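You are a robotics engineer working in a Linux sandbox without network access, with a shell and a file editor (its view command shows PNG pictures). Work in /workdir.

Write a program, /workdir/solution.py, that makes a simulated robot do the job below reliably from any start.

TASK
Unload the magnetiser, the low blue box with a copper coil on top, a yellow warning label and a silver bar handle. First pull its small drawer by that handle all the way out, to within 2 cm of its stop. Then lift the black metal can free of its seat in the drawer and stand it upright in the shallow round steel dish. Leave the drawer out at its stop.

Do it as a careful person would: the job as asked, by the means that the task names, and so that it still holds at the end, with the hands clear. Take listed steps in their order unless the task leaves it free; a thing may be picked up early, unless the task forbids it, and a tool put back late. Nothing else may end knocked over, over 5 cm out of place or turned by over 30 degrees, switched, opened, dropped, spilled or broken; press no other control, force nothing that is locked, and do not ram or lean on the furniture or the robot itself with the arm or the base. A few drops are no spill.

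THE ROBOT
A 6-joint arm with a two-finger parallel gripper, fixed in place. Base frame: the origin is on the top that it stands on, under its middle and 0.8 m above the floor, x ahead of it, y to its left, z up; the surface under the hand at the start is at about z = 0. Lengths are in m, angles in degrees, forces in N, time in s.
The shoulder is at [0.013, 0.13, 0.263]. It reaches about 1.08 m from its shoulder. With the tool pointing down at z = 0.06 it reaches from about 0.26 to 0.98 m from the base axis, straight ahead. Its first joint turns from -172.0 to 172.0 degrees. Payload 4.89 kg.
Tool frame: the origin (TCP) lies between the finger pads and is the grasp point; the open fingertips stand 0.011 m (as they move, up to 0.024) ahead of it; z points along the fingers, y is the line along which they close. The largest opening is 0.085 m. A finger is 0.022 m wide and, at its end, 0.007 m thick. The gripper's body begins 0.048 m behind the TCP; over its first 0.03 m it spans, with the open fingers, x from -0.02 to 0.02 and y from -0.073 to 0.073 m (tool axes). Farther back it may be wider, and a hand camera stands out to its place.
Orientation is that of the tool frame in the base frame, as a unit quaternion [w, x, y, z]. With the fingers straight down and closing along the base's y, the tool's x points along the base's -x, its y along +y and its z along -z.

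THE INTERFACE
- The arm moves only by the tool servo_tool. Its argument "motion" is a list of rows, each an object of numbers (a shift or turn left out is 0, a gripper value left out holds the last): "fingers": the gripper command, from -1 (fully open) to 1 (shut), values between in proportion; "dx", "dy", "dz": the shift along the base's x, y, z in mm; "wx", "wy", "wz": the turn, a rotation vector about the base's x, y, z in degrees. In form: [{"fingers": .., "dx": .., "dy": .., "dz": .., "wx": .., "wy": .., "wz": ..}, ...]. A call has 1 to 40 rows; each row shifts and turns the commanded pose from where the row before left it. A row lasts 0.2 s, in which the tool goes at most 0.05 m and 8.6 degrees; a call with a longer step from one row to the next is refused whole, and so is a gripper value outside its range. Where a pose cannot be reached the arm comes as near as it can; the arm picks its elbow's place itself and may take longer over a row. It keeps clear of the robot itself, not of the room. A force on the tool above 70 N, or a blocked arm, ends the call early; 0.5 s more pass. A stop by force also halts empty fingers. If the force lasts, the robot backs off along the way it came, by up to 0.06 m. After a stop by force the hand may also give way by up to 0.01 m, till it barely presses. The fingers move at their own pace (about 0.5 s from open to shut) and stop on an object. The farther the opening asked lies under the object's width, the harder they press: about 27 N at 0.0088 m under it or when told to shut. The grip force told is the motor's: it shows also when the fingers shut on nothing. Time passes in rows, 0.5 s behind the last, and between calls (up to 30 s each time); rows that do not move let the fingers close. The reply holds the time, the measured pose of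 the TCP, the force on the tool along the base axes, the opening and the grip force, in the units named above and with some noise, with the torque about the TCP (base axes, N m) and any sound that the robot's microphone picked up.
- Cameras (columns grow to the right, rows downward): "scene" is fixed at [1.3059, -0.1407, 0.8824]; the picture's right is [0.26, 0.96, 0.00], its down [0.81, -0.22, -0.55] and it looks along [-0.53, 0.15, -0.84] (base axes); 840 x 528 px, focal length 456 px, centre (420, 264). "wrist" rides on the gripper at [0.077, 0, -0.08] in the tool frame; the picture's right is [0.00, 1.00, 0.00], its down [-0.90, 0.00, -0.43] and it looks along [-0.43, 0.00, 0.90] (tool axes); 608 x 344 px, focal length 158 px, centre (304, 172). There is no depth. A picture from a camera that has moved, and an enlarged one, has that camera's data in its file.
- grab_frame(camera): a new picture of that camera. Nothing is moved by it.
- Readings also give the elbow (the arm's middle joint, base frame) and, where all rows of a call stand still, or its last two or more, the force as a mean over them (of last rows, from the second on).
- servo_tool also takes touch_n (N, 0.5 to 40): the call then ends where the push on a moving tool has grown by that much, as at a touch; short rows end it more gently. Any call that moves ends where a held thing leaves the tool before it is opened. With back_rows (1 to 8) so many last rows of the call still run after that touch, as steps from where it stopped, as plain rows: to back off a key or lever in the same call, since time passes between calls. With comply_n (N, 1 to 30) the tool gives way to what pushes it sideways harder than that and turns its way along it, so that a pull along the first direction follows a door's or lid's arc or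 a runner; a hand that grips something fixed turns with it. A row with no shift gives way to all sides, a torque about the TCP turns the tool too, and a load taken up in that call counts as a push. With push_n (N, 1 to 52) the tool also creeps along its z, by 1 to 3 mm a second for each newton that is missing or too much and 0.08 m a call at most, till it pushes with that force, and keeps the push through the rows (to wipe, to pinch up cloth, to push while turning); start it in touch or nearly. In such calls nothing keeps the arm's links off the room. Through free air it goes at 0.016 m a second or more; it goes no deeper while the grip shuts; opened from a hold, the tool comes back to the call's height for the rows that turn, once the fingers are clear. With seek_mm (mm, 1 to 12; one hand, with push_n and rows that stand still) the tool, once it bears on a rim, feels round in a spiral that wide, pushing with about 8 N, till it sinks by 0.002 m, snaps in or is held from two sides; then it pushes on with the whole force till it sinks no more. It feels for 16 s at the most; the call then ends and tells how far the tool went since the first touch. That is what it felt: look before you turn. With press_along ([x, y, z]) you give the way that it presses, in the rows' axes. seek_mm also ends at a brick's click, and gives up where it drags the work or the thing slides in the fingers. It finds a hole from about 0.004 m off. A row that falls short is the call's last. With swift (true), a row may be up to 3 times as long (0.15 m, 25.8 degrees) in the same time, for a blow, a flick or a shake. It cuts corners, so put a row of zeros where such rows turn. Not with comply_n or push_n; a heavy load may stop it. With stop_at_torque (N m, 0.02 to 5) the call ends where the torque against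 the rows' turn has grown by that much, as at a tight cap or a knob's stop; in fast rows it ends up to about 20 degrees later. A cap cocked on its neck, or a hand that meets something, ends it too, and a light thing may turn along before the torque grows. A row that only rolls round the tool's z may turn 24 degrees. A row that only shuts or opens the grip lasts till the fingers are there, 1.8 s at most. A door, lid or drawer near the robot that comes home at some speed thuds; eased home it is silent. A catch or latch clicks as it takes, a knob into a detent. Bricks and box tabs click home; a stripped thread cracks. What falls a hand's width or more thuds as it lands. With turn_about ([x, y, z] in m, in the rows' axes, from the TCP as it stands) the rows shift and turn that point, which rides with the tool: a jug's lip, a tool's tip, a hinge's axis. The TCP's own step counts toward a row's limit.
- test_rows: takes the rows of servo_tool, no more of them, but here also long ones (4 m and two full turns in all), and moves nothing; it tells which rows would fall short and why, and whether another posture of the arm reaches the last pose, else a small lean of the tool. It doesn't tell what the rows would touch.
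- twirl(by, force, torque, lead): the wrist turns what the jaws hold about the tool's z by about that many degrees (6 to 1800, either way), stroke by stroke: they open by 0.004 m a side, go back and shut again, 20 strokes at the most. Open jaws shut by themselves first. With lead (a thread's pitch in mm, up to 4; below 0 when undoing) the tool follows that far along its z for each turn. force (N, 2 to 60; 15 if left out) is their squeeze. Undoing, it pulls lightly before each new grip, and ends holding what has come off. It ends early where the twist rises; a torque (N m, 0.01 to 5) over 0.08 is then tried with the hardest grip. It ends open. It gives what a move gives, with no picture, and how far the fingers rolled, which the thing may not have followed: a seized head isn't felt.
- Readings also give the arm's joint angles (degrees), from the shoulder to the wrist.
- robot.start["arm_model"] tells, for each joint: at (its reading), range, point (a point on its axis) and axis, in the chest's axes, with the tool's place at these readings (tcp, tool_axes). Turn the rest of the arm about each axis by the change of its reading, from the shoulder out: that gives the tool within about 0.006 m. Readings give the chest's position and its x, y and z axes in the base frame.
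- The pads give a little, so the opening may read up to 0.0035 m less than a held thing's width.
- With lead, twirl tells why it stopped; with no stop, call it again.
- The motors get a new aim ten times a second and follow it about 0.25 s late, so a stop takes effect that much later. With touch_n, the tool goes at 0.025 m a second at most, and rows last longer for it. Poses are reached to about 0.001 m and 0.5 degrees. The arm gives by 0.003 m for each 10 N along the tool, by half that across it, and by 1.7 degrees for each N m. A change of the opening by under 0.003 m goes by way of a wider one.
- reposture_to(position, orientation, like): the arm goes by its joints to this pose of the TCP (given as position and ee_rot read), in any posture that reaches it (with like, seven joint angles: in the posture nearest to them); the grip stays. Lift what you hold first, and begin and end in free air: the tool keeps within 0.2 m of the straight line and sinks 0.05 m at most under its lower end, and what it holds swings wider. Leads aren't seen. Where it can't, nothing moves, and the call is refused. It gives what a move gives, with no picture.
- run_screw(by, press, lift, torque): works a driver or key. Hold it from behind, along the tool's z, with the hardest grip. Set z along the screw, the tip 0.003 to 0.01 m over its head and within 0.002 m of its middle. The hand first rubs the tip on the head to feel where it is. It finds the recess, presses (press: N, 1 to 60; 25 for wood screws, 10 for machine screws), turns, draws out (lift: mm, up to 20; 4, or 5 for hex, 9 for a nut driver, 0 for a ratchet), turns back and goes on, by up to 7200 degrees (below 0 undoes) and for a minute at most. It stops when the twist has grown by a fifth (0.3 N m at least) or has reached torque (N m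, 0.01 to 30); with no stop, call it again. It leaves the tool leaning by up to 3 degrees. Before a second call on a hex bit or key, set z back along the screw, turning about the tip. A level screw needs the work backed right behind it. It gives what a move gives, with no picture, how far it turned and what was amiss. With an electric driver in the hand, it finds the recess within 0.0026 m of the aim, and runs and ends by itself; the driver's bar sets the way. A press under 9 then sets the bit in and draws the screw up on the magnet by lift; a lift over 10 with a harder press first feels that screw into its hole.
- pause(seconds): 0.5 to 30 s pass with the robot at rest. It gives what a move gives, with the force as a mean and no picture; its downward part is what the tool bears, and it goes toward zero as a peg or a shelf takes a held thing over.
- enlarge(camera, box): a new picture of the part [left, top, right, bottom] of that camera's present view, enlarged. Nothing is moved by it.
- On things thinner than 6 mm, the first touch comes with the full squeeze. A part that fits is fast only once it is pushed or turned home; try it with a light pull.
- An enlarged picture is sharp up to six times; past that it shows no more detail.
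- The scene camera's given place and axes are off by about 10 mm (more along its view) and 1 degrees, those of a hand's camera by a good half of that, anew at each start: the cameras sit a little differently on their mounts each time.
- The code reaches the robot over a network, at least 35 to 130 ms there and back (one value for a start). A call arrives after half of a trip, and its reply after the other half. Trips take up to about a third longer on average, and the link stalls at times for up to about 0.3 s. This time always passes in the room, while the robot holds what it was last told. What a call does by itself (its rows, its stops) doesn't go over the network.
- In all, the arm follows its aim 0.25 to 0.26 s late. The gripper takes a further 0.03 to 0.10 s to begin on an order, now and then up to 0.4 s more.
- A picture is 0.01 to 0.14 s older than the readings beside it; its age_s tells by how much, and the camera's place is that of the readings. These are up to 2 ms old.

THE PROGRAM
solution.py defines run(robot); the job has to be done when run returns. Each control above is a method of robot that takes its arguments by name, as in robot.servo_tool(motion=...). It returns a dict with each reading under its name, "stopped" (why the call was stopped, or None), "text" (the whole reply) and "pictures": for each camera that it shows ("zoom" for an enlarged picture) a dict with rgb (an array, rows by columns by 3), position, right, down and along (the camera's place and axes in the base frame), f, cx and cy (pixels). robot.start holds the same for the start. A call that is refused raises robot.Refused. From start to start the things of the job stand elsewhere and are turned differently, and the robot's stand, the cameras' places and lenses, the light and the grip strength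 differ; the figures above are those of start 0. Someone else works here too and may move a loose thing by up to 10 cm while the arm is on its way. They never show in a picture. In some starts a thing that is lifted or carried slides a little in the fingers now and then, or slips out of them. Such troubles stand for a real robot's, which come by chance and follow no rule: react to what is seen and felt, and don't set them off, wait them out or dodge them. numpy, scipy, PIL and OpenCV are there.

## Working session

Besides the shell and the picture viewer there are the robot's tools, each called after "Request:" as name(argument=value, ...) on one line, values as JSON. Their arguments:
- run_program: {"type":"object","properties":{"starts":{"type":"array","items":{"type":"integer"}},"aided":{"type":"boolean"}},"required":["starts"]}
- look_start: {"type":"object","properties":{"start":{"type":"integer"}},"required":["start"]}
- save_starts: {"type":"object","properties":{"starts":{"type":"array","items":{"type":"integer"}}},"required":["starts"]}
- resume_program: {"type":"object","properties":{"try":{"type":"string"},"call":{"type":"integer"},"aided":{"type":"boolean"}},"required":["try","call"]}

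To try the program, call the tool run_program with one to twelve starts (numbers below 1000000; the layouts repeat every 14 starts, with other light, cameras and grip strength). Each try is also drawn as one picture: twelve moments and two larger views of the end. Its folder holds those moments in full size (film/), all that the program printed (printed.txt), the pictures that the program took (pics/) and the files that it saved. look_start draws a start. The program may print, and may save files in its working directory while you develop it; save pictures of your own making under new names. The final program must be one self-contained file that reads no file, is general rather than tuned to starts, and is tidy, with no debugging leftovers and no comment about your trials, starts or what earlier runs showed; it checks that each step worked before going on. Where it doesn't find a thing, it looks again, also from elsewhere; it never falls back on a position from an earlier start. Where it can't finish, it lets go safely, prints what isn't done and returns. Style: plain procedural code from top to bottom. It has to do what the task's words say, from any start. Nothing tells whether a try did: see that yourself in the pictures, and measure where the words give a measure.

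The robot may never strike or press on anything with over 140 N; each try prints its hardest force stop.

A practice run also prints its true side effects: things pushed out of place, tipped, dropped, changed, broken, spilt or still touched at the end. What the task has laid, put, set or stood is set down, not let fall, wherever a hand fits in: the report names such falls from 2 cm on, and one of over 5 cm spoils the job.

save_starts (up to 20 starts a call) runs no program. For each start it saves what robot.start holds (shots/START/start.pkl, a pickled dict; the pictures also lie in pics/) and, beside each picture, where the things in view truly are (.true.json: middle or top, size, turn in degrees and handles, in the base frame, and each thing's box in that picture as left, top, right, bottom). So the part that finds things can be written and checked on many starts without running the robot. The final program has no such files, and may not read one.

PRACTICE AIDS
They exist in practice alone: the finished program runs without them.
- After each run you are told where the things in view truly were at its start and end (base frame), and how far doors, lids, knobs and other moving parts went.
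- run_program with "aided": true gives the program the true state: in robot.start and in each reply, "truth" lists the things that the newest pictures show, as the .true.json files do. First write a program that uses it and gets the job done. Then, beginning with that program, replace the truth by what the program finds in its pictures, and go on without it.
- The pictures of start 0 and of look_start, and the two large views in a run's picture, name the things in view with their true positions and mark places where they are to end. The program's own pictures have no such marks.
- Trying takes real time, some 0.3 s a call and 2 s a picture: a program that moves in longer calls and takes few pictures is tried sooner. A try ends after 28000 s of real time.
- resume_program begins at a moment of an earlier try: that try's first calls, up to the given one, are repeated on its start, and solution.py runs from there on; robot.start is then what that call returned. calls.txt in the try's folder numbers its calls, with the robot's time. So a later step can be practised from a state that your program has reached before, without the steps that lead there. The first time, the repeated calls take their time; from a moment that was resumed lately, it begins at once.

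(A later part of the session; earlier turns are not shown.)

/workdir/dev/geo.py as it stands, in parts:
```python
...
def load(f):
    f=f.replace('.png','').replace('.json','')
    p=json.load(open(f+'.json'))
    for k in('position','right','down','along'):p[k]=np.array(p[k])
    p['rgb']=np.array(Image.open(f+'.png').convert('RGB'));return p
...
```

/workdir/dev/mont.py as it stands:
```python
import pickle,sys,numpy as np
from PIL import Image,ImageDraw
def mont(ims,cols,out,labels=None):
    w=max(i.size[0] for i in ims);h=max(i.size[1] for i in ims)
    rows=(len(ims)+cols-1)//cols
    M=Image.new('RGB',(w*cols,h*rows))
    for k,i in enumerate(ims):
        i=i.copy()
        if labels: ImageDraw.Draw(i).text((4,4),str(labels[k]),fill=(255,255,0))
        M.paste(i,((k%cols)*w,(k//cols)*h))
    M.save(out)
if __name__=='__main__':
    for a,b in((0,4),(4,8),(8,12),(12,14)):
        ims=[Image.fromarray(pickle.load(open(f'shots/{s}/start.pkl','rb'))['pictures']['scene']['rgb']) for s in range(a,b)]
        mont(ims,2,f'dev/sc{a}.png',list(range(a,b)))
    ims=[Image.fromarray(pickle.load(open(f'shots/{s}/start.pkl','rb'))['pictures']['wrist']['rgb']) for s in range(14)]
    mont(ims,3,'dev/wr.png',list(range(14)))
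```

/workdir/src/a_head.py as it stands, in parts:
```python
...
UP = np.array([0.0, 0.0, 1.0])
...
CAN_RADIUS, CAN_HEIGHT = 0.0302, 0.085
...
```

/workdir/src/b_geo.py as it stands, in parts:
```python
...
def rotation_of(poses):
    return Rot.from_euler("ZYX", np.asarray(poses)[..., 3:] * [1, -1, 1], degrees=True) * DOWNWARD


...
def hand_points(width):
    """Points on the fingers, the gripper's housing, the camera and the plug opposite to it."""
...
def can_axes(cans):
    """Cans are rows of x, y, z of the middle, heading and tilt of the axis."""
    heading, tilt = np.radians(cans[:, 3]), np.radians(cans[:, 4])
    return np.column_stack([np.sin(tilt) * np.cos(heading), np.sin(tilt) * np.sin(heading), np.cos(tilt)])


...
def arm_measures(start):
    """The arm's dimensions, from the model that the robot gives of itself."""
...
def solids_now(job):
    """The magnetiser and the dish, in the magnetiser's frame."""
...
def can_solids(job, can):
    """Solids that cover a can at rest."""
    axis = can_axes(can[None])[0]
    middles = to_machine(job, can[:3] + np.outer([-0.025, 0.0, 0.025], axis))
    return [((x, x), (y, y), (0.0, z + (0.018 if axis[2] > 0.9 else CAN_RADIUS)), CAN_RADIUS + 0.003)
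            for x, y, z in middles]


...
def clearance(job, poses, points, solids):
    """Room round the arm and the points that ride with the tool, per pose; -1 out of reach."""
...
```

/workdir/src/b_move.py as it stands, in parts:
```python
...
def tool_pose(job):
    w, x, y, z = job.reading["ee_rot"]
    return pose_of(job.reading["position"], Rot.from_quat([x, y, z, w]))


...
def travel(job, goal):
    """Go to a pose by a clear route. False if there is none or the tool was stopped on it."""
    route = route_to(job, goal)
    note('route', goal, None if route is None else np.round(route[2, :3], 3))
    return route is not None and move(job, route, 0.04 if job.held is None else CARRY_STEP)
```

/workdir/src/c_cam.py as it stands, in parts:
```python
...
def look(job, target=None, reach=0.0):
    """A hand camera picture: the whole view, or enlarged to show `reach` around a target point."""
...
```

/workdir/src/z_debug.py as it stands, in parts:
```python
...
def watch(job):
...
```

```bash
cd /workdir && cat src/d_find.py
```

```text
# ---------------------------------------------------------------- finding the can and the dish

def view(job, target=None, reach=0.0):
    """A corrected camera with maps of lightness and tint, blank where the hand and its load are."""
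    cam = camera_of(look(job, target, reach), job.mount)
    pose = tool_pose(job)
    hidden = np.zeros(cam["rgb"].shape[:2], np.uint8)
    parts = [box_corners(box) for box in finger_boxes(job.reading["grip_width"])]
    for part in parts + ([] if job.held is None else [can_points(*job.held)]):
        pixels = np.clip(project(cam, pose[:3] + rotation_of(pose).apply(part)), -3e4, 3e4).astype(np.int32)
        cv2.fillConvexPoly(hidden, cv2.convexHull(pixels), 1)
    smooth = channels(cv2.GaussianBlur(cam["rgb"] / job.grey, (0, 0), 0.8))
    r, g, b = np.log(np.where(hidden, np.nan, smooth) + 12.0)
    return dict(cam, light=np.maximum(np.maximum(r, g), b), green=g - (r + b) / 2, warm=r - b)


def spots_in_view(cam, height, spacing):
    """A grid of points at a height, as far as the camera sees them and the arm might reach them."""
    x, y = np.meshgrid(np.arange(-1.3, 1.3, spacing), np.arange(-1.3, 1.3, spacing))
    spots = np.column_stack([x.ravel(), y.ravel(), np.full(x.size, height)])
    near = (np.hypot(x, y).ravel() < 1.3) & (np.linalg.norm(spots - cam["place"], axis=1) < 0.7)
    return spots[near & np.isfinite(sample(cam["light"], project(cam, spots)))]


def outline_mean(values, pixels):
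    """Mean along outlines, weighted by their length in the picture; hidden stretches count as 0."""
    weights = np.linalg.norm(np.gradient(pixels, axis=-2), axis=-1) + 1e-9
    axes = tuple(range(1, values.ndim))
    return (np.nan_to_num(values) * weights).sum(axis=axes) / weights.sum(axis=axes)


def can_outline(cam, middles, axes, grow):
    """Pixels along the two ends and the two sides of the silhouette of cans enlarged by `grow`."""
    radius, half = CAN_RADIUS + grow, CAN_HEIGHT / 2 + grow
    to_camera = cam["place"] - middles
    above = (to_camera * axes).sum(axis=1, keepdims=True)
    aside = np.linalg.norm(to_camera - above * axes, axis=1, keepdims=True) + 1e-9
    front = (to_camera - above * axes) / aside
    side = np.cross(axes, front)
    tangent = np.arccos(np.minimum(CAN_RADIUS / aside, 1.0))
    t = np.linspace(-1, 1, 14)[None]
    ends = [np.where(end * above > CAN_HEIGHT / 2, np.pi + t * (np.pi - tangent), t * tangent) for end in (-1, 1)]
    angle = np.stack(ends + [tangent + 0 * t, -tangent + 0 * t], axis=1)[..., None]
    level = np.stack([0 * t - 1, 0 * t + 1, t, t], axis=1)[..., None]
    middles, axes, front, side = (v[:, None, None] for v in (middles, axes, front, side))
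    return project(cam, middles + half * level * axes + radius * (np.cos(angle) * front + np.sin(angle) * side))


def can_score(cams, cans, gap):
    """Near 1 where the pictures are black just inside a can's outline and lighter just outside."""
    total = 0.0
    for cam in cams:
        inner, outer = (can_outline(cam, cans[:, :3], can_axes(cans), grow) for grow in (-gap, gap))
        light, green, warm = (sample(cam[name], inner) for name in ("light", "green", "warm"))
        lighter = sample(cam["light"], outer) - light
        tint = np.hypot(sample(cam["green"], outer), sample(cam["warm"], outer)) - np.hypot(green, warm)
        black = np.clip((np.log(115.0) - light) / 0.4, 0, 1) * np.clip((0.4 - np.hypot(green, warm)) / 0.2, 0, 1)
        total = total + outline_mean(np.tanh(lighter / 0.7 + tint / 0.25) * black, inner)
    return total / len(cams)


def dish_outline(cam, dishes, grow):
    """Pixels along the rims of dishes enlarged by `grow`."""
    ring = np.array([toward(angle) for angle in range(0, 360, 5)])
    return project(cam, dishes[:, None] + (DISH_RADIUS + grow) * ring)


def dish_score(cams, dishes, gap):
    """Near 1 where the pictures are grey just inside a dish's rim and green just outside."""
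    total = 0.0
    for cam in cams:
        inner, outer = (dish_outline(cam, dishes, grow) for grow in (-gap, gap))
        inside, outside = sample(cam["green"], inner), sample(cam["green"], outer)
        grey = np.clip((0.12 - np.abs(inside)) / 0.06, 0, 1)
        total = total + outline_mean(np.tanh((outside - inside) / 0.08) * grey, inner)
    return total / len(cams)


def best_fit(score, cams, guesses, steps):
    """The best of the guesses, refined on ever finer grids (a step of 0 keeps a value), and its score."""
    if len(guesses) == 0:
        return None, 0.0
    grid = np.stack(np.meshgrid(*[np.arange(-2, 3) * s if s else [0.0] for s in steps]), -1).reshape(-1, len(steps))
    best = guesses[np.argmax(score(cams, guesses, 0.007))]
    for scale, gap in ((1.0, 0.005), (0.5, 0.003), (0.25, 0.002), (0.125, 0.0015)):
        tries = best + grid * scale
        best = tries[np.argmax(score(cams, tries, gap))]
    return best, score(cams, best[None], 0.003)[0]


def dish_in_view(job, guess=None):
    """The middle of the dish's rim as seen from where the hand is, or None."""
    height = job.origin[2] + DISH_HEIGHT
    cam = view(job)
    spots = spots_in_view(cam, height, 0.008)
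    if guess is not None:
        spots = spots[np.linalg.norm(spots - guess, axis=1) < 0.16]
    dish, score = best_fit(dish_score, [cam], spots, (0.004, 0.004, 0))
    if score < 0.25:
        return None
    cam = view(job, dish, 0.11)
    dish, score = best_fit(dish_score, [cam], dish[None], (0.004, 0.004, 0))
    note('dish', dish, score)
    if score < 0.42:
        return None
    if job.held is None and job.can is None:
        pixels = project(cam, dish + box_surface(((-0.04, 0.04), (-0.04, 0.04), (0.0, 0.0)), 0.005))
        steel = np.array([np.nanmedian(sample(channel, pixels)) for channel in channels(cam["rgb"])])
        job.grey = np.clip(np.nan_to_num(steel / steel.mean(), nan=1.0), 0.8, 1.2)
    return dish


def dish_moved(job):
    """Whether what the hand and the can leave in view of the dish's rim shows that it has been moved."""
    cam = view(job, job.dish, 0.11)
    inner, outer = (dish_outline(cam, job.dish[None], grow) for grow in (-0.003, 0.003))
    in_view = outline_mean(np.isfinite(sample(cam["light"], inner) + sample(cam["light"], outer)) * 1.0, inner)[0]
    dish, score = best_fit(dish_score, [cam], job.dish[None], (0.004, 0.004, 0))
    note('unmoved', dish, score, in_view)
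    return in_view > 0.2 and (score < 0.4 * in_view or np.linalg.norm(dish - job.dish) > 0.01)


def bench_lookouts(job):
    """Poses from which the hand camera sees the bench in front of the machines."""
    return [np.append(from_machine(job, [x, y, 0.30]), [job.yaw + heading, lean, 0.0])
            for x, y, heading, lean in ((0.21, -0.17, 0, 10), (0.31, -0.15, 0, 20), (0.10, -0.28, 20, 10),
                                        (-0.08, -0.22, 0, 0), (0.25, -0.30, 60, 15), (0.05, -0.12, -90, 0))]


def locate_dish(job):
    for pose in bench_lookouts(job):
        dish = dish_in_view(job) if travel(job, pose) else None
        if dish is not None:
            job.dish = dish
            return
    raise NotDone("the steel dish was not found")


def ground_under(job, points):
    """Height of what a thing would rest on at these places: bench, plinth, tray or dish."""
    local = to_machine(job, points)
    height = np.zeros(len(points))
    for (x, y, z, _), out in ((PLINTH, 0.0), (TRAY, job.out)):
        over = (x[0] < local[:, 0]) & (local[:, 0] < x[1]) & (y[0] < local[:, 1] + out) & (local[:, 1] + out < y[1])
        height[over] = z[1]
    height[np.linalg.norm((points - job.dish)[:, :2], axis=1) < DISH_RADIUS - 0.02] = DISH_FLOOR
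    return job.origin[2] + height


def resting_cans(job, places, heading, tilt):
    """Cans that stand (tilt 0) or lie (tilt 90) at the places."""
    height = ground_under(job, places) + (CAN_RADIUS if tilt else CAN_HEIGHT / 2)
    return np.column_stack([places[:, :2], height, np.tile([heading, tilt], (len(places), 1))])


def can_in_view(job, cam):
    """The standing or lying can that best explains one picture, and its score."""
    spots = spots_in_view(cam, job.origin[2] + 0.05, 0.007)
    darkest = ndimage.minimum_filter(np.nan_to_num(cam["light"], nan=9.0), 9)
    fits = []
    for tilt, headings, turn in ((0, [0], 0), (90, range(0, 180, 15), 5)):
        cans = resting_cans(job, spots, 0, tilt)
        free = distance_to(machine_solids(job), to_machine(job, cans[:, :3])) > CAN_RADIUS - 0.01
        cans = cans[free & (sample(darkest, project(cam, cans[:, :3])) < np.log(80.0))]
        guesses = np.vstack([cans + [0, 0, 0, heading, 0] for heading in headings])
        fits.append(best_fit(can_score, [cam], guesses, (0.004, 0.004, 0, turn, 0)))
    return max(fits, key=lambda fit: fit[1])


def can_in_views(job, cams, guess):
    """The can near a guess that best explains all pictures: standing, lying flat or, least likely, propped up."""
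    around = guess[:3] + list(product(np.arange(-0.04, 0.041, 0.005), np.arange(-0.04, 0.041, 0.005), [0.0]))
    sight = (guess[:3] - cams[0]["place"]) / np.linalg.norm(guess[:3] - cams[0]["place"])
    flat = np.vstack([resting_cans(job, around, heading, 90) for heading in range(0, 180, 15)])
    propped = np.array([np.append(guess[:3] + far * sight, [heading, tilt]) for far, heading, tilt
                        in product(np.arange(-0.06, 0.061, 0.006), range(0, 360, 15), (20, 35, 50, 65, 80))])
    fits = [best_fit(can_score, cams, resting_cans(job, around, 0, 0), (0.003, 0.003, 0, 0, 0)),
            best_fit(can_score, cams, flat, (0.003, 0.003, 0, 5, 0)),
            best_fit(can_score, cams, propped, (0.004, 0.004, 0.004, 5, 5))]
    note('views', *fits, cams=cams)
    leaning = fits[2][0]
    gap = distance_to(solids_now(job), to_machine(job, can_points(leaning[:3], can_axes(leaning[None])[0]))).min()
    doubts = (0.0, 0.04, 0.08 if leaning[4] > 25 and abs(gap) < 0.008 else 1.0)
    return fits[np.argmax([score - doubt for (_, score), doubt in zip(fits, doubts)])]


def can_lookouts(job, place):
    """Poses from which the hand camera sees a place aslant from above."""
    ground = np.append(place[:2], job.origin[2])
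    return [np.append(ground + height * UP - back * toward(job.yaw + heading), [job.yaw + heading, lean, 0.0])
            for height, heading, lean, back in ((0.25, 0, 20, 0.04), (0.20, 8, 35, 0.09), (0.22, 70, 0, -0.02),
                                                (0.24, 45, 25, 0.06), (0.27, -10, 20, 0.14))]


def locate_can(job, place):
    """Find the can, first near a place, then anywhere on the bench, and confirm it from other sides."""
    job.can = None
    for number, pose in enumerate(can_lookouts(job, place)[:3] + bench_lookouts(job)):
        if not travel(job, pose):
            continue
        cams = [view(job, place, 0.12) if number == 0 else view(job)]
        can, score = can_in_view(job, cams[0])
        note('can1', can, score, cams=cams)
        if score < 0.3:
            continue
        for other in can_lookouts(job, can):
            new_side = np.linalg.norm(other[:3] - pose[:3]) > 0.08 or np.abs(other[3:] - pose[3:]).max() > 10
            if len(cams) < 3 and new_side and travel(job, other):
                cams.append(view(job, can[:3], 0.09))
        can, score = can_in_views(job, cams, can)
        note('can2', can, score, len(cams))
        if len(cams) > 1 and score > 0.42:
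            job.can = can
            return
    raise NotDone("the can was not found")
```

```bash
cd /workdir && cat src/e_job.py src/z_debug.py
```

```text
# ---------------------------------------------------------------- the drawer

def holds_bar(job):
    return 0.005 < job.reading["grip_width"] < 0.016


def pull_to_stop(job):
    """With the bar in hand, pull until the drawer stops and try the stop with a firmer pull."""
    outward = from_machine(job, [0.0, -1.0, 0.0]) - job.origin
    start = tool_pose(job)
    if move(job, [shifted(start, 0.26 * outward)], 0.005, touch=12):
        return False
    for _ in range(4):
        before = tool_pose(job)
        stopped = not move(job, [shifted(before, 0.06 * outward)], 0.003, touch=16)
        if not holds_bar(job):
            return False
        if stopped and (tool_pose(job) - before)[:3] @ outward < 0.003:
            return True
    return False


def open_drawer(job):
    for _ in range(3):
        grasp = backed(np.append(from_machine(job, BAR, job.out), [job.yaw, 0, 35]), 0.002)
        set_fingers(job, 0.028)
        if not travel(job, backed(grasp, 0.06)):
            raise NotDone("there is no clear way to the drawer's handle")
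        at_stop = False
        if move(job, [grasp], 0.005, touch=8):
            set_fingers(job, 0.0)
            at_stop = holds_bar(job) and pull_to_stop(job)
            pulled = job.out + to_machine(job, grasp[:3])[1] - to_machine(job, tool_pose(job)[:3])[1]
            job.out = pulled if holds_bar(job) else job.out
            set_fingers(job, 0.028)
        move(job, [backed(tool_pose(job), 0.07)], 0.02)
        seen = measure_drawer(job)
        note('drawer', at_stop, job.out, seen)
        if at_stop and abs(seen - job.out) < 0.006 and seen > 0.05:
            return
        job.out = seen
    raise NotDone("the drawer is not out at its stop")


# ---------------------------------------------------------------- choosing how to hold the can

def room_to_enter(job, poses, width):
    """Per pose, the room on the better way in (along the tool or from above), and where it begins."""
    points, solids = hand_points(width), solids_now(job)
    room = np.tile(clearance(job, poses, points, solids), (2, 1))
    entries = np.array([backed(poses, 0.07), shifted(poses, 0.07 * UP)])
    for way, part in product(range(2), (0.25, 0.5, 0.75, 1.0)):
        open_yet = room[way] > -0.003
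        if open_yet.any():
            between = (poses + part * (entries[way] - poses))[open_yet]
            room[way, open_yet] = np.minimum(room[way, open_yet], clearance(job, between, points, solids))
    return room.max(axis=0), entries[room.argmax(axis=0), np.arange(len(poses))]


def hand_options(job, cans, holds, width):
    """The ways to have the fingers across one of the cans with one of the holds. A hold is the tool's
    lean against the can, its depth under the can's top and how far it stays short of the can's axis."""
    rows = np.array([np.concatenate([can, hold, [turn]]) for can, hold, turn in product(cans, holds, HEADINGS)])
    cans, holds = rows[:, :5], rows[:, 5:8]
    on_can = np.column_stack([np.zeros((len(rows), 3)), rows[:, 8], holds[:, 0], np.zeros(len(rows))])
    rotations = Rot.from_euler("ZY", cans[:, 3:], degrees=True) * rotation_of(on_can)
    places = cans[:, :3] + (CAN_HEIGHT / 2 - holds[:, 1:2]) * can_axes(cans) - holds[:, 2:] * rotations.apply(UP)
    x, y, z = rotations.as_matrix().transpose(2, 1, 0)
    keep = (z[2] < -0.25) & (np.abs(y[2]) < 0.6) & (np.abs(np.degrees(np.arctan2(-x[1], -x[0]))) < 173)
    if not keep.any():
        return None
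    poses = pose_of(places[keep], rotations[keep])
    room, entries = room_to_enter(job, poses, width)
    return SimpleNamespace(cans=cans[keep], holds=holds[keep], poses=poses, entries=entries, room=room)


def places_in_dish(job):
    """The can standing in the middle of the dish, or a little toward the robot."""
    inward = np.append((job.arm.shoulder - job.dish)[:2], 0.0)
    return resting_cans(job, job.dish + np.outer([0.0, 0.007, 0.013], inward / np.linalg.norm(inward)), 0, 0)


def places_on_bench(job):
    """The can standing free on the bench before the control box, where the hand can take a new hold."""
    spots = from_machine(job, list(product((0.21, 0.25, 0.29, 0.33), (-0.11, -0.15, -0.075), [0.0])))
    free = np.linalg.norm((spots - job.dish)[:, :2], axis=1) > DISH_RADIUS + CAN_RADIUS + 0.025
    return resting_cans(job, spots[free][:3], 0, 0)


def places_to_lie(job):
    """A toppled can lying with its top toward the robot, where it is easy to take: on the bench or in the dish."""
    return resting_cans(job, np.vstack([places_on_bench(job)[:1, :3], job.dish]), job.yaw + 180, 90)


def release_options(job, places, hold):
    """The ways to put the can in one of the places with that hold, each with its merit; None if there is none."""
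    options = hand_options(job, places, [hold], CAN_OPENING) if len(places) else None
    if options is None:
        return None
    above = clearance(job, shifted(options.poses, HOVER * UP), hand_points(2 * CAN_RADIUS), solids_now(job))
    room = np.minimum(options.room, above)
    off_first = np.minimum(np.linalg.norm((options.cans - places[0])[:, :2], axis=1), 0.02)
    options.merit = np.where(room > 0.006, np.minimum(room, 0.015) - 0.25 * off_first, -np.inf)
    return options


def best_grasp(job, grasps, places, least_room):
    """The index of the roomiest grasp near the can's middle that can put it in one of the places, or None."""
    lean, depth, short = grasps.holds.T
    own = 1.5 * np.minimum(grasps.room, 0.014) - 0.5 * (np.abs(depth - CAN_HEIGHT / 2) + short) - 4e-5 * np.abs(lean)
    own[grasps.room < least_room] = -np.inf
    best, best_merit = None, -np.inf
    while own.max() + 0.015 > best_merit:
        alike = np.flatnonzero((grasps.holds == grasps.holds[own.argmax()]).all(axis=1))
        releases = release_options(job, places, grasps.holds[alike[0]])
        if releases is not None:
            headings = grasps.poses[alike, 3, None]
            turning = np.abs(headings - releases.poses[:, 3]) + np.abs(headings - tool_pose(job)[3]) / 4
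            total = (own[alike, None] + releases.merit - 2e-5 * turning).max(axis=1)
            if total.max() > best_merit:
                best, best_merit = alike[total.argmax()], total.max()
        own[alike] = -np.inf
    return best


def choose_grasp(job):
    """A grasp that brings the can into the dish or, failing that, to a place for a better one.
    A toppled can is stood on its other end only where no grasp is left."""
    cans, goals = [job.can], [places_in_dish, places_on_bench]
    holds = list(product(range(-50, 51, 5), (0.030, 0.022), [0.0]))
    if job.can[4] > 0:
        cans.append(end_for_end(job.can))
        goals.append(places_to_lie)
        holds = list(product(range(-90, 91, 5), (0.030, 0.022), (0.0, 0.007)))
        holds += list(product((-105, -90, -75, 75, 90, 105), (0.0425, 0.06), (0.0, 0.007)))
    for can, (width, least_rooms) in product(cans, ((CAN_OPENING, (0.007, 0.004)), (NARROW_OPENING, (0.002, -0.002)))):
        grasps = hand_options(job, [can], holds, width)
        for goal, least_room in product(goals, least_rooms):
            best = best_grasp(job, grasps, goal(job), least_room)
            if best is not None:
                note('grasp', goal.__name__, grasps.poses[best], grasps.room[best], grasps.holds[best], width, can[4])
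                return SimpleNamespace(pose=grasps.poses[best], entry=grasps.entries[best], hold=grasps.holds[best],
                                       width=width, goals=goals, can=can)
    raise NotDone("there is no room to grasp the can")


def choose_release(job, goals, hold):
    """The best release for the first of the goals that the held can can be brought to."""
    for goal in goals:
        options = release_options(job, goal(job), hold)
        if options is None:
            continue
        merit = options.merit - 2e-5 * np.abs(options.poses[:, 3] - tool_pose(job)[3])
        for best in np.argsort(-merit)[:min(np.isfinite(merit).sum(), 8)]:
            hover = shifted(options.poses[best], HOVER * UP)
            route = route_to(job, hover)
            if route is not None:
                note('release', goal.__name__, options.poses[best], route[2, :3])
                return SimpleNamespace(pose=options.poses[best], way_out=options.entries[best], hover=hover,
                                       can=options.cans[best], route=route)
    raise NotDone("there is no place within reach for the can")


# ---------------------------------------------------------------- moving the can

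def holds_can(job):
    return abs(job.reading["grip_width"] - 2 * CAN_RADIUS) < 0.009


def in_dish(job, can):
    return np.linalg.norm((can[:3] - job.dish)[:2]) < 0.036


def lift_clear(job):
    """Lift the can off its seat, then on upward by the way with the most room."""
    off_seat = shifted(tool_pose(job), 0.012 * UP)
    points = np.vstack([hand_points(2 * CAN_RADIUS), can_points(*job.held)])
    ways = []
    for aside in ([0, 0, 0], [0, -0.012, 0], [0, 0.012, 0], [0.015, 0, 0], [-0.015, 0, 0]):
        clear = shifted(off_seat, from_machine(job, aside) - job.origin)
        ways.append([off_seat, clear, shifted(clear, 0.04 * UP)])
        ways.append([off_seat, clear, shifted(backed(clear, 0.03), 0.02 * UP)])
    rooms = [clearance(job, along_path(way, 0.008, 5), points, solids_now(job)) for way in ways]
    merits = [room.min() + 0.5 * min(room[-1], 0.02) - 1e-4 * k for k, room in enumerate(rooms)]
    move(job, ways[np.argmax(merits)], 0.005, touch=15)


def mean_push(job):
    """The upward force on the tool at rest."""
    job.reading = job.robot.pause(seconds=0.5)
    return job.reading["mean force"][2]


def pick_can(job, grasp):
    """Take the can and lift it. False if it was not where it had been seen or does not hang in the fingers."""
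    set_fingers(job, grasp.width)
    if not travel(job, grasp.entry):
        return False
    cam = view(job, job.can[:3], 0.12)
    there = can_score([cam], job.can[None], 0.004)[0]
    can, score = can_in_view(job, cam)
    note('recheck', there, can, score)
    if score > there + 0.2 and np.linalg.norm((can - job.can)[:2]) > 0.008:
        return False
    empty = mean_push(job)
    reached = move(job, [grasp.pose], 0.004, touch=6)
    if reached:
        set_fingers(job, 0.0)
    note('grip', reached, job.reading['grip_width'], tool_pose(job) - grasp.pose)
    if not (reached and holds_can(job)):
        set_fingers(job, grasp.width)
        move(job, [grasp.entry], 0.01)
        return False
    to_tool = rotation_of(grasp.pose).inv()
    job.held = to_tool.apply(grasp.can[:3] - grasp.pose[:3]), to_tool.apply(can_axes(grasp.can[None])[0])
    job.can = None
    lift_clear(job)
    note('lifted', job.reading['stopped'], job.reading['grip_width'], job.reading.get('mean force'), empty)
    return mean_push(job) < empty - 2.0 and holds_can(job)


def relocate_dish(job, hover):
    """With the can in hand, look round for the dish from above where it was. False if it is not seen."""
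    for shift, turn in ((0.0, 0), (0.04, 0), (0.0, 60), (0.0, -60), (-0.06, 0), (0.0, 120), (0.0, -120), (0.09, 0)):
        pose = hover + np.append(shift * toward(hover[3]) + abs(shift) / 2 * UP, [turn, 0.0, 0.0])
        dish = dish_in_view(job, job.dish) if travel(job, pose) else None
        if dish is not None:
            job.dish = dish
            return True
        if not holds_can(job):
            break
    return False


def lower_until_borne(job, lowest):
    """Lower the can until what lies under it bears its weight. False if nothing does."""
    hanging = mean_push(job)
    for _ in range(5):
        touched = not move(job, [lowest], 0.004, touch=3.5)
        if touched:
            move(job, [shifted(tool_pose(job), -0.0012 * UP)])
        borne = mean_push(job) > hanging + 2.0
        note('setdown', touched, borne, hanging, job.reading['mean force'], tool_pose(job)[2] - lowest[2])
        if borne or not touched or not holds_can(job):
            break
    return borne and holds_can(job)


def set_down(job, release):
    """Put the can down, let go and draw the hand back. False if nothing took it over or the dish is gone."""
    if not lower_until_borne(job, shifted(release.pose, -0.015 * UP)):
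        return False
    if in_dish(job, release.can) and dish_moved(job):
        move(job, [release.hover], 0.015)
        return False
    set_fingers(job, CAN_OPENING)
    job.held, job.can = None, release.can
    move(job, [tool_pose(job) + release.way_out - release.pose], 0.015)
    return True


def carry_can(job, grasp):
    """Bring the held can to the dish, or to a place for a new hold. False if it leaves the fingers."""
    goals = grasp.goals
    for _ in range(5):
        release, dish = choose_release(job, goals, grasp.hold), job.dish
        arrived = move(job, release.route, CARRY_STEP)
        if arrived and in_dish(job, release.can) and dish_moved(job):
            seen = relocate_dish(job, release.hover)
            goals = goals if seen else [places_on_bench]
            arrived = seen and np.linalg.norm(job.dish - dish) < 0.006 and travel(job, release.hover)
        if arrived and set_down(job, release):
            return True
        if not holds_can(job):
            return False
    raise NotDone("the can could not be set down")


def let_go(job):
    """Put down what is left between the fingers, rise clear of it and open the hand."""
    pose = tool_pose(job)
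    if job.reading["grip_width"] > CAN_RADIUS:
        lower_until_borne(job, np.concatenate([pose[:2], job.origin[2:], pose[3:]]))
    if job.reading["grip_width"] > CAN_RADIUS:
        set_fingers(job, CAN_OPENING)
    job.held = None
    travel(job, shifted(pose, 0.05 * UP))
    set_fingers(job, CAN_OPENING)


def after_slip(job):
    """The hold is lost: let the can come to rest. Returns its last place and the way its top pointed."""
    pose, axis = tool_pose(job), job.held[1]
    note('SLIP', pose, job.reading['stopped'], job.reading['grip_width'])
    let_go(job)
    job.reading = job.robot.pause(seconds=2.0)
    return np.append(pose[:2], job.origin[2] + 0.05), rotation_of(pose).apply(axis)


def unload_can(job):
    """Look, pick and place until the can, set down by the hand, is seen standing in the dish.
    Its ends look alike, so the top of a toppled can is taken to be the end that it fell toward."""
    place, top, set_by_hand = from_machine(job, SEAT + UP * CAN_HEIGHT / 2, job.out), UP, False
    for _ in range(10):
        locate_dish(job)
        locate_can(job, place)
        if set_by_hand and job.can[4] == 0 and in_dish(job, job.can):
            return
        if job.can[4] > 0 and can_axes(job.can[None])[0] @ (top + (job.can[:3] - place) / 0.1) < 0:
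            job.can = end_for_end(job.can)
        grasp = choose_grasp(job)
        set_by_hand = pick_can(job, grasp) and carry_can(job, grasp)
        place, top = (job.can[:3], can_axes(job.can[None])[0]) if job.held is None else after_slip(job)
    raise NotDone("the can does not stand in the dish")


def stand_clear(job):
    """Put down whatever is still held and take the open hand up out of the way."""
    if job.held is not None:
        let_go(job)
    if job.origin is not None:
        travel(job, np.append(from_machine(job, [0.05, -0.25, 0.33]), [job.yaw, 0, 0]))
    set_fingers(job, OPENING)


def run(robot):
    job = SimpleNamespace(robot=robot, reading=robot.start, arm=arm_measures(robot.start), mount=np.zeros(6),
                          grey=np.ones(3), origin=None, yaw=0.0, out=0.0, dish=None, can=None, held=None)
    job.first_pose = tool_pose(job)
    watch(job)
    try:
        locate_magnetiser(job)
        open_drawer(job)
        unload_can(job)
        seen = measure_drawer(job)
        note('drawer', job.out, seen)
        if seen < job.out - 0.005:
            job.out = seen
            open_drawer(job)
        print("Done: the drawer is out at its stop and the can stands in the dish.")
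    except (NotDone, robot.Refused) as reason:
        print(f"Not done: {reason}.")
    stand_clear(job)
DEBUG = {}
def watch(job):
    import os, json
    DEBUG['job'] = job; DEBUG['f'] = open('notes.txt', 'w'); DEBUG['n'] = 0
    if os.path.exists('/workdir/dev/drop.json'):
        job.robot = Dropper(job, json.load(open('/workdir/dev/drop.json')))
    if os.path.exists('/workdir/dev/shift.json'):
        real = globals()['locate_dish']
        def fake(job, done=[]):
            real(job)
            if not done:
                done.append(1)
                rng = np.random.default_rng(int(job.dish[0] * 1e4))
                for _ in range(1000):
                    d = job.dish + rng.uniform(0.03, 0.1) * toward(rng.uniform(0, 360))
                    if 0.83 < d[0] < 1.1 and -0.06 < d[1] < 0.045: break
                note('FAKE', job.dish, d); job.dish = d
        globals()['locate_dish'] = fake
class Dropper:
    def __init__(self, job, cfg):
        self.job, self.real, self.cfg, self.left = job, job.robot, cfg, 1
        self.rng = np.random.default_rng(int(abs(job.reading['position'][0] * 1e4 + job.reading['joint angles'][1] * 1e3)) + cfg['seed'])
    def __getattr__(self, k):
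        return getattr(self.real, k)
    def servo_tool(self, motion, **kw):
        far = np.cumsum([np.hypot(r.get('dx', 0), r.get('dy', 0)) for r in motion])
        if self.left and self.job.held is not None and not kw and far[-1] > 60:
            self.left = 0
            k = int(np.searchsorted(far, far[-1] * self.rng.uniform(*self.cfg['range'])))
            rows = [dict(r) for r in motion[:k + 1]] + [{'fingers': -0.7}, {}]
            self.real.servo_tool(motion=rows)
            r = self.real.servo_tool(motion=[{'fingers': 1.0}, {}])
            r['stopped'] = 'dev drop'
            return r
        return self.real.servo_tool(motion=motion, **kw)
def note(*a, cams=None):
    import pickle
    job = DEBUG['job']
    np.set_printoptions(precision=4, suppress=True, linewidth=200, legacy='1.25')
    t = [(x['centre'], x.get('tilt'), x.get('yaw', x.get('turn'))) for x in job.reading.get('truth', []) if x['name'] == 'magnet can']
    print(job.reading['time_s'], *[np.round(x, 4) if isinstance(x, (float, np.floating)) else x for x in a], t or '', file=DEBUG['f'], flush=True)
    if cams is not None:
        DEBUG['n'] += 1
        keep = {k: getattr(job, k) for k in ('mount', 'origin', 'yaw', 'out', 'grey', 'dish', 'reading')}
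        keep['reading'] = {k: v for k, v in keep['reading'].items() if k != 'pictures'}
        pickle.dump((keep, a, [{k: (v.astype(np.float16) if k in ('light', 'green', 'warm') else v) for k, v in c.items()} for c in cams]), open('cams_%02d_%s.pkl' % (DEBUG['n'], a[0]), 'wb'))
```

```bash
cd /workdir && ls runs | tail -40; ls runs/015_start121; cat runs/015_start121/notes.txt | cut -c1-220 | grep -v route | head -80; cat dev/s.sh dev/m.py
```

```text
010_start29
010_start32
010_start39
010_start40
011_start1
011_start10
011_start13
011_start2
011_start4
011_start7
012_start1
012_start10
012_start13
012_start2
012_start4
012_start7
013_start10
013_start13
013_start3
013_start4
013_start7
013_start8
014_start0
014_start11
014_start12
014_start5
014_start6
014_start9
015_start112
015_start113
015_start114
015_start115
015_start116
015_start117
015_start118
015_start119
015_start120
015_start121
015_start122
015_start123
calls.txt
cams_01_can1.pkl
cams_02_views.pkl
cams_03_can1.pkl
cams_04_views.pkl
cams_05_can1.pkl
cams_06_views.pkl
cams_07_can1.pkl
cams_08_views.pkl
cams_09_can1.pkl
cams_10_views.pkl
cams_11_can1.pkl
cams_12_views.pkl
cams_13_can1.pkl
cams_14_views.pkl
cams_15_can1.pkl
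cams_16_views.pkl
cams_17_can1.pkl
cams_18_views.pkl
cams_19_can1.pkl
cams_20_views.pkl
film
film.png
notes.txt
pics
printed.txt
solution.py
51.8 drawer True 0.1699 0.1702 
54.6 dish [ 0.931  -0.0435  0.0422] 0.949 
58.5 can1 [0.6795 0.074  0.0727 0.     0.    ] 0.7375 
66.2 views (array([0.6796, 0.074 , 0.0727, 0.    , 0.    ]), 0.8136368902359399) (array([ 0.6952,  0.0732,  0.0604, -3.125 , 90.    ]), 0.38936724856855287) (array([ 0.6815,  0.0745,  0.0692, 36.25  ,  1.25  ]), 0.827270
66.2 can2 [0.6796 0.074  0.0727 0.     0.    ] 0.8136 3 
66.2 grasp places_in_dish [  0.6796   0.074    0.0852 -52.5     -5.       0.    ] 0.0151 [-5.    0.03  0.  ] 0.078 0.0 
83.0 recheck 0.7384 [0.6785 0.077  0.0727 0.     0.    ] 0.6389 
91.2 grip True 0.062 [-0.0004  0.0011 -0.0008 -0.0111 -0.0232  0.0784] 
94.5 lifted None 0.062 [0.04, 0.1, -4.83] 0.13 
95.5 release places_in_dish [  0.931   -0.0435   0.0692 -52.5     -5.       0.    ] [0.822  0.0522 0.1842] 
100.8 SLIP [  0.856    0.0217   0.1835 -52.408   -5.0254   0.083 ] stopped in row 12: the held thing left the tool; the commanded pose is now the measured one 0.0 
109.7 dish [ 0.931  -0.0435  0.0422] 0.9523 
112.3 can1 [ 0.8425  0.0955  0.0304  0.     90.    ] 0.6834 
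119.3 views (array([0.8175, 0.0966, 0.0427, 0.    , 0.    ]), 0.30580876525676115) (array([ 0.8421,  0.0955,  0.0304, -0.625 , 90.    ]), 0.6686601029488922) (array([  0.836 ,   0.0947,   0.0404, 180.    ,  78.75  ]), 0.
119.3 can2 [ 0.8421  0.0955  0.0304 -0.625  90.    ] 0.6687 3 
119.3 grasp places_to_lie [ 0.8421  0.0946  0.0373 -0.625   0.      7.5   ] 0.0173 [-90.       0.0425   0.007 ] 0.078 270.0 
130.2 recheck 0.6904 [ 0.843   0.0955  0.0304  0.     90.    ] 0.6727 
137.9 grip True 0.0617 [ 0.0006 -0.0005 -0.0003 -0.0685  0.0697 -0.0467] 
141.2 lifted None 0.0596 [0.47, -0.29, -4.47] 0.08 
142.2 release places_to_lie [ 0.931  -0.0435  0.0514 -0.2294 -0.      0.    ] [0.887  0.0253 0.1664] 
152.8 unmoved [ 0.9305 -0.0435  0.0422] 0.5813 0.6532 
160.5 setdown True True -4.74 [0.63, -0.43, -2.45] 0.0298 
160.5 unmoved [ 0.93   -0.044   0.0422] 0.6174 0.6928 
165.9 dish [ 0.931  -0.0435  0.0422] 0.9486 
168.6 can1 [ 0.93   -0.05    0.0444  0.     90.    ] 0.6138 
176.0 views (array([ 0.9049, -0.0493,  0.0567,  0.    ,  0.    ]), 0.32689508208702667) (array([ 0.9302, -0.0496,  0.0444, -0.625 , 90.    ]), 0.5666776236090031) (array([ 0.9301, -0.0498,  0.0437, -0.625 , 90.625 ]), 0.
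176.0 can2 [ 0.9302 -0.0496  0.0444 -0.625  90.    ] 0.5667 3 
176.0 grasp places_to_lie [  0.9303  -0.0478   0.0512  -0.625    0.     -15.    ] 0.0119 [-90.       0.0425   0.007 ] 0.078 270.0 
187.4 recheck 0.5712 [ 0.93   -0.049   0.0444 -0.625  90.    ] 0.5656 
195.8 grip True 0.0591 [ 0.0009  0.0008  0.0001  0.0422 -0.0403  0.295 ] 
199.3 lifted None 0.059 [-0.17, -0.15, -4.59] 0.04 
200.3 release places_to_lie [ 0.931  -0.0435  0.0514 -0.2294 -0.      0.    ] [ 0.9309 -0.0453  0.1364] 
202.8 unmoved [ 0.93   -0.0435  0.0422] 0.5711 0.6534 
211.3 setdown True True -4.69 [-0.13, 0.11, -0.08] 0.0166 
211.3 unmoved [ 0.93   -0.044   0.0422] 0.5833 0.6501 
217.5 dish [ 0.931  -0.044   0.0422] 0.9503 
220.2 can1 [ 0.9285 -0.0365  0.0444  0.     90.    ] 0.59 
228.4 views (array([ 0.9152, -0.035 ,  0.0567,  0.    ,  0.    ]), 0.2803064567264266) (array([ 0.9287, -0.0361,  0.0444,  0.    , 90.    ]), 0.5580571276109139) (array([ 0.9258, -0.0362,  0.0459, -1.25  , 83.75  ]), 0.5
228.4 can2 [ 0.9287 -0.0361  0.0444  0.     90.    ] 0.5581 3 
228.4 grasp places_to_lie [ 0.9287 -0.0379  0.0512  0.     -0.     15.    ] 0.011 [-90.       0.0425   0.007 ] 0.078 270.0 
239.6 recheck 0.6887 [ 0.93   -0.036   0.0444 -0.625  90.    ] 0.6535 
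248.3 grip True 0.0593 [-0.0014  0.      0.0008 -0.3408 -0.0454  0.174 ] 
251.7 lifted stopped in row 14: the held thing left the tool; the commanded pose is now the measured one 0.0 [-0.57, -0.27, 0.67] -0.08 
252.7 SLIP [ 0.9275 -0.0379  0.1015 -0.371   0.1822 15.0611] None 0.0 
260.4 dish [ 0.931  -0.0435  0.0422] 0.95 
262.8 can1 [ 0.926  -0.0245  0.0444  4.375  90.    ] 0.7111 
270.4 views (array([ 0.9015, -0.0234,  0.0567,  0.    ,  0.    ]), 0.34890799081918455) (array([ 0.9265, -0.0241,  0.0444,  3.125 , 90.    ]), 0.673572139959008) (array([  0.9268,  -0.024 ,   0.0454, 184.375 ,  83.75  ])
270.4 can2 [ 0.9265 -0.0241  0.0444  3.125  90.    ] 0.6736 3 
270.4 grasp places_to_lie [ 0.9266 -0.0259  0.0512  3.125  -0.     15.    ] 0.0073 [-90.       0.0425   0.007 ] 0.078 270.0 
279.2 recheck 0.7562 [ 0.9275 -0.024   0.0444  3.75   90.    ] 0.7633 
287.7 grip True 0.0593 [-0.0012  0.0007  0.0007 -0.3545  0.0306  0.5141] 
290.9 lifted None 0.0593 [-0.36, 0.27, -4.48] -0.11 
291.9 release places_to_lie [ 0.931  -0.0435  0.0514 -0.2294 -0.      0.    ] [ 0.9283 -0.0344  0.1364] 
294.4 unmoved [ 0.93   -0.0435  0.0422] 0.5704 0.6527 
302.5 setdown True True -4.42 [0.28, 1.29, -0.54] 0.023 
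302.5 unmoved [ 0.93   -0.0435  0.0422] 0.6044 0.6605 
307.9 dish [ 0.931  -0.0435  0.0422] 0.9494 
310.2 can1 [ 0.932  -0.055   0.0444  0.     90.    ] 0.6691 
317.1 views (array([ 0.9037, -0.0539,  0.0567,  0.    ,  0.    ]), 0.344734355234807) (array([ 0.9337, -0.055 ,  0.0444, -0.625 , 90.    ]), 0.6680137844126044) (array([ 0.9365, -0.0545,  0.0374, -1.875 , 73.75  ]), 0.57
317.1 can2 [ 0.9337 -0.055   0.0444 -0.625  90.    ] 0.668 3 
317.1 grasp places_to_lie [  0.9338  -0.0532   0.0512  -0.625    0.     -15.    ] 0.0093 [-90.       0.0425   0.007 ] 0.078 270.0 
326.8 recheck 0.7258 [ 0.933  -0.055   0.0444  0.     90.    ] 0.7259 
334.4 grip True 0.0595 [ 0.0009  0.0002  0.0001 -0.3142 -0.1052 -0.2886] 
337.9 lifted None 0.0589 [-0.03, -0.42, -4.59] 0.01 
338.9 release places_to_lie [ 0.931  -0.0435  0.0514 -0.2294 -0.      0.    ] [ 0.9327 -0.0482  0.1364] 
341.4 unmoved [ 0.93   -0.044   0.0422] 0.5627 0.6662 
349.8 setdown True True -4.53 [0.72, 0.14, -0.79] 0.0167 
349.8 unmoved [ 0.93   -0.0445  0.0422] 0.5809 0.6379 
356.0 dish [ 0.9305 -0.0435  0.0422] 0.946 
358.2 can1 [ 0.9275 -0.0355  0.0444  0.     90.    ] 0.6877 
365.9 views (array([ 0.9165, -0.0351,  0.0567,  0.    ,  0.    ]), 0.32865460926305445) (array([ 0.9277, -0.0355,  0.0444,  0.    , 90.    ]), 0.654744827445071) (array([ 0.9287, -0.0352,  0.0422,  0.    , 90.    ]), 0.6
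365.9 can2 [ 0.9277 -0.0355  0.0444  0.     90.    ] 0.6547 3 
365.9 grasp places_to_lie [ 0.9277 -0.0373  0.0512  0.     -0.     15.    ] 0.0109 [-90.       0.0425   0.007 ] 0.078 270.0 
374.9 recheck 0.7736 [ 0.929  -0.0355  0.0444 -0.625  90.    ] 0.7599 
383.2 grip True 0.059 [-0.0006  0.0022 -0.0007  0.1136  0.0152  0.2877] 
386.6 lifted None 0.0507 [0.18, 0.34, -4.34] 0.03 
387.7 SLIP [ 0.9266 -0.0352  0.1023  0.2424 -0.0831 15.2879] None 0.0507 
393.0 setdown True True -4.68 [-0.2, 0.18, 0.0] 0.0801 
402.5 dish [ 0.931  -0.044   0.0422] 0.947 
404.8 can1 [ 0.926  -0.022   0.0444  3.75   90.    ] 0.6938 
#!/bin/bash
# one line per run
for d in "$@"; do echo -n "$(basename $d): "; python3 - $d/notes.txt <<'P'
import sys,re
o=[]
for l in open(sys.argv[1]):
    l=re.sub(r'\[\(.*','',l); w=l.replace('[',' ').replace(']',' ').split()
    if len(w)<2: continue
    k=w[1]
    if k=='grip': o.append('G%s'%(w[3] if w[2]=='True' else 'stop'))
    elif k=='lifted': o.append('L(%s)'%('stop' if 'stopped' in l else w[3]))
    elif k=='SLIP': o.append('SLIP(%s)'%' '.join(w[2:5]))
    elif k=='setdown': o.append('D(%s%s %.0f)'%(w[2][0],w[3][0],1000*(float(w[-1])-0.015)))
    elif k=='dish': o.append('d%.2f'%float(w[-1]))
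    elif k=='can2': o.append('c%.2f%s'%(float(w[-2]),'' if float(w[6])==0 else '/t'+w[6]))
    elif k=='unmoved': o.append('u%.2f'%(float(w[-2])/max(float(w[-1]),.01)))
    elif k=='recheck': o.append('r%.2f'%float(w[2]))
    elif k=='grasp': o.append('%s(%.0f,%s)'%(w[2][7:],1000*float(w[9]),w[10]))
    elif k=='drawer': o.append('W%s'%w[-1])
    elif k=='route' and w[-1]=='None': o.append('-')
print(' '.join(o))
P
done
import sys
sys.path.insert(0,'/workdir/dev')
from mont import mont
from PIL import Image
out=sys.argv[1];cols=int(sys.argv[2])
mont([Image.open(f).convert('RGB') for f in sys.argv[3:]],cols,out,[f.split('runs/')[-1] for f in sys.argv[3:]])
```

```bash
cd /workdir && ls runs/015_start121/pics | grep png | tr '\n' ' '; grep -n "enlarge" runs/015_start121/calls.txt | head -60 | cut -c1-150
```

```text
000_scene.png 000_wrist.png 003_wrist.png 004_zoom.png 007_zoom.png 009_zoom.png 012_zoom.png 015_zoom.png 018_zoom.png 031_zoom.png 033_wrist.png 034_zoom.png 037_zoom.png 039_zoom.png 042_zoom.png 047_zoom.png 062_wrist.png 063_zoom.png 065_zoom.png 067_zoom.png 070_zoom.png 074_zoom.png 083_zoom.png 088_zoom.png 093_wrist.png 094_zoom.png 096_zoom.png 099_zoom.png 101_zoom.png 105_zoom.png 113_zoom.png 119_zoom.png 123_wrist.png 124_zoom.png 127_zoom.png 129_zoom.png 131_zoom.png 135_zoom.png 146_wrist.png 147_zoom.png 150_zoom.png 152_zoom.png 154_zoom.png 158_zoom.png 166_zoom.png 171_zoom.png 175_wrist.png 176_zoom.png 179_zoom.png 181_zoom.png 183_zoom.png 187_zoom.png 194_zoom.png 200_zoom.png 204_wrist.png 205_zoom.png 207_zoom.png 209_zoom.png 212_zoom.png 215_zoom.png 231_wrist.png 232_zoom.png 234_zoom.png 237_zoom.png 239_zoom.png 242_zoom.png 250_zoom.png 258_zoom.png 263_wrist.png 264_zoom.png 266_zoom.png 268_zoom.png 270_zoom.png 273_zoom.png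 281_zoom.png 287_zoom.png 291_wrist.png 292_zoom.png 294_zoom.png 296_zoom.png 298_zoom.png 301_zoom.png 4:4 4.0 s enlarge
6:6 8.5 s enlarge
8:8 13.0 s enlarge
10:10 16.4 s enlarge
12:12 23.3 s enlarge
14:14 29.1 s enlarge
24:24 51.8 s enlarge
27:27 55.5 s enlarge
29:29 58.5 s enlarge
31:31 62.2 s enlarge
33:33 66.2 s enlarge
36:36 83.1 s enlarge
48:48 110.1 s enlarge
50:50 112.4 s enlarge
52:52 115.3 s enlarge
54:54 119.3 s enlarge
57:57 130.2 s enlarge
64:64 152.8 s enlarge
69:69 160.6 s enlarge
74:74 166.6 s enlarge
76:76 168.6 s enlarge
78:78 172.0 s enlarge
80:80 176.0 s enlarge
83:83 187.5 s enlarge
90:90 202.8 s enlarge
95:95 211.4 s enlarge
100:100 218.4 s enlarge
102:102 220.3 s enlarge
104:104 224.4 s enlarge
106:106 228.4 s enlarge
109:109 239.7 s enlarge
120:120 261.1 s enlarge
122:122 262.9 s enlarge
124:124 266.4 s enlarge
126:126 270.4 s enlarge
129:129 279.2 s enlarge
136:136 294.4 s enlarge
141:141 302.5 s enlarge
146:146 308.4 s enlarge
148:148 310.2 s enlarge
150:150 313.1 s enlarge
152:152 317.1 s enlarge
155:155 326.8 s enlarge
162:162 341.4 s enlarge
167:167 349.8 s enlarge
172:172 356.4 s enlarge
174:174 358.3 s enlarge
176:176 361.9 s enlarge
178:178 365.9 s enlarge
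181:181 375.0 s enlarge
197:197 403.0 s enlarge
199:199 404.9 s enlarge
201:201 408.8 s enlarge
203:203 412.8 s enlarge
206:206 423.8 s enlarge
213:213 439.5 s enlarge
221:221 451.5 s enlarge
226:226 458.2 s enlarge
228:228 460.3 s enlarge
230:230 463.7 s enlarge
```

```bash
cd /workdir && P=runs/015_start121/pics; python3 dev/m.py dev/a.png 2 $P/065_zoom.png $P/067_zoom.png $P/070_zoom.png $P/074_zoom.png $P/105_zoom.png $P/088_zoom.png
```

```text
(no output)
```

View /workdir/dev/a.png

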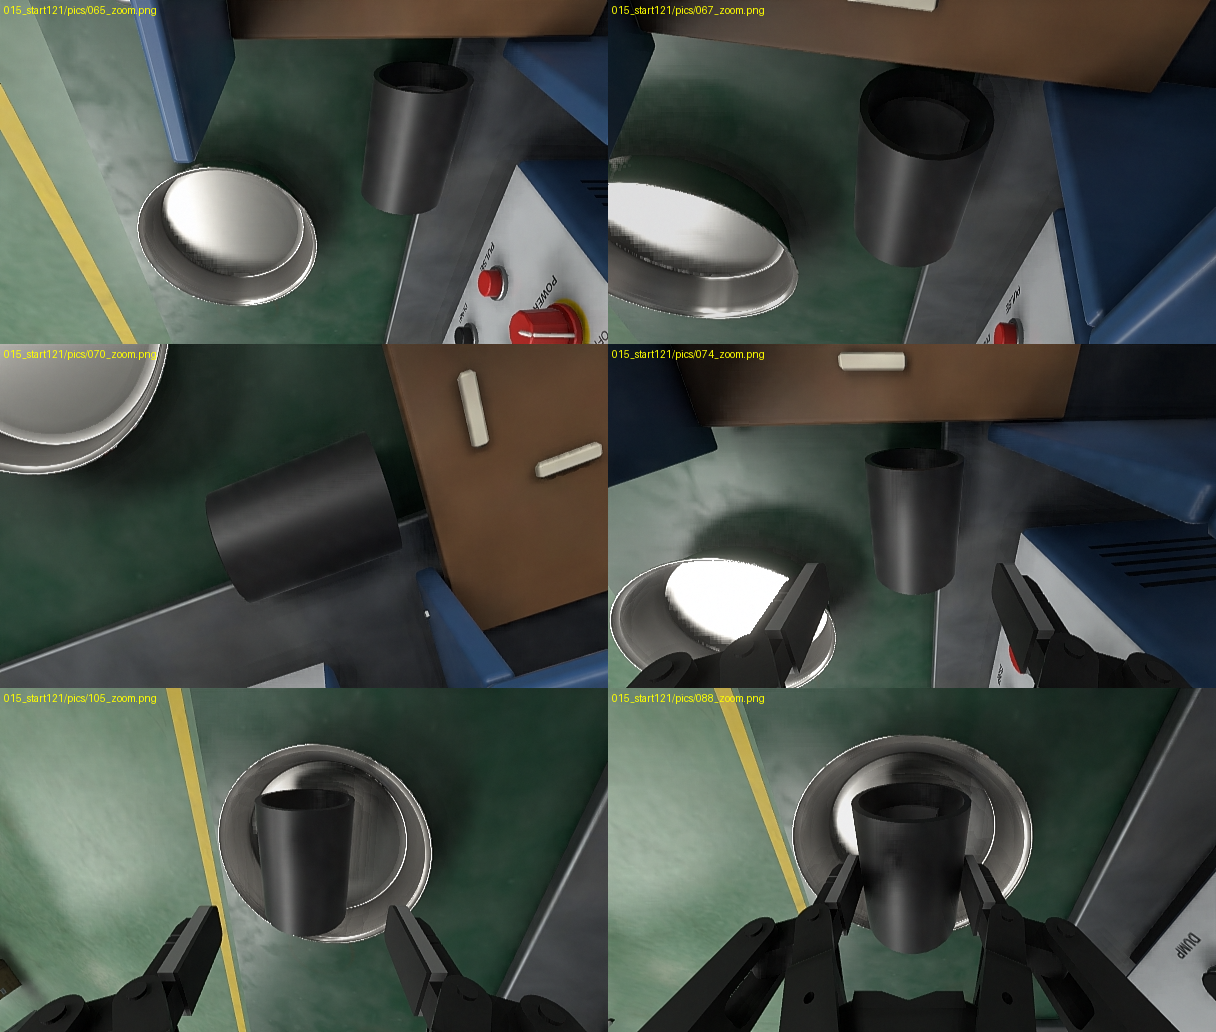

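```bash
cd /workdir && cp solution.py dev/solution_015.py && sed -n 50,58p runs/015_start121/calls.txt | cut -c1-200 && cat > dev/exp1.py <<'E'

def run(robot):
    import pickle
    keep, a, cams = pickle.load(open('/workdir/runs/015_start121/cams_04_views.pkl', 'rb'))
    start0 = pickle.load(open('/workdir/shots/121/start.pkl', 'rb'))
    job = SimpleNamespace(robot=robot, reading=start0, arm=arm_measures(start0), can=np.array([0.8421, 0.0955, 0.0304, -0.625, 90.]), held=None)
    job.first_pose = tool_pose(job)
    for k, v in keep.items(): setattr(job, k, v)
    job.reading = robot.pause(seconds=0.5)
    robot.start['pictures'] = start0['pictures']
    watch(job)
    axis = can_axes(job.can[None])[0]
    out = []
    for e in (1, -1):
        end = job.can[:3] + e * axis * CAN_HEIGHT / 2
        for d in (0.0, 0.04, 0.09):
            for h in (0.16, 0.19, 0.22):
                eye = end + e * axis * d + UP * h
                done = False
                for heading, lean in product((0, 90, -90, 170), (0, 15, -15, 30)):
                    p = np.array([0, 0, 0, heading, lean, 0.0])
                    p[:3] = eye - rotation_of(p).apply([0.077, 0, -0.08])
                    if clearance(job, p[None], hand_points(0.078), solids_now(job) + can_solids(job, job.can))[0] > 0.008 and travel(job, p):
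                        pic = look(job, end, 0.02)
                        print(e, d, h, heading, lean)
                        out.append((e, d, h, pic)); done = True
                        break
                if done: break
    pickle.dump((keep, job.can, out), open('ends.pkl', 'wb'))
E
cat src/a_head.py src/b_geo.py src/b_move.py src/c_cam.py src/d_find.py src/e_job.py src/z_debug.py dev/exp1.py > solution.py
```

```text
50 112.4 s enlarge
51 115.2 s servo_tool
52 115.3 s enlarge
53 119.3 s servo_tool
54 119.3 s enlarge
55 126.0 s servo_tool
56 130.2 s servo_tool
57 130.2 s enlarge
58 131.7 s pause
```

Request:
save_starts(starts=[121])

```text
shots/121: start.pkl, pics/000_scene.true.json, pics/000_wrist.true.json
```

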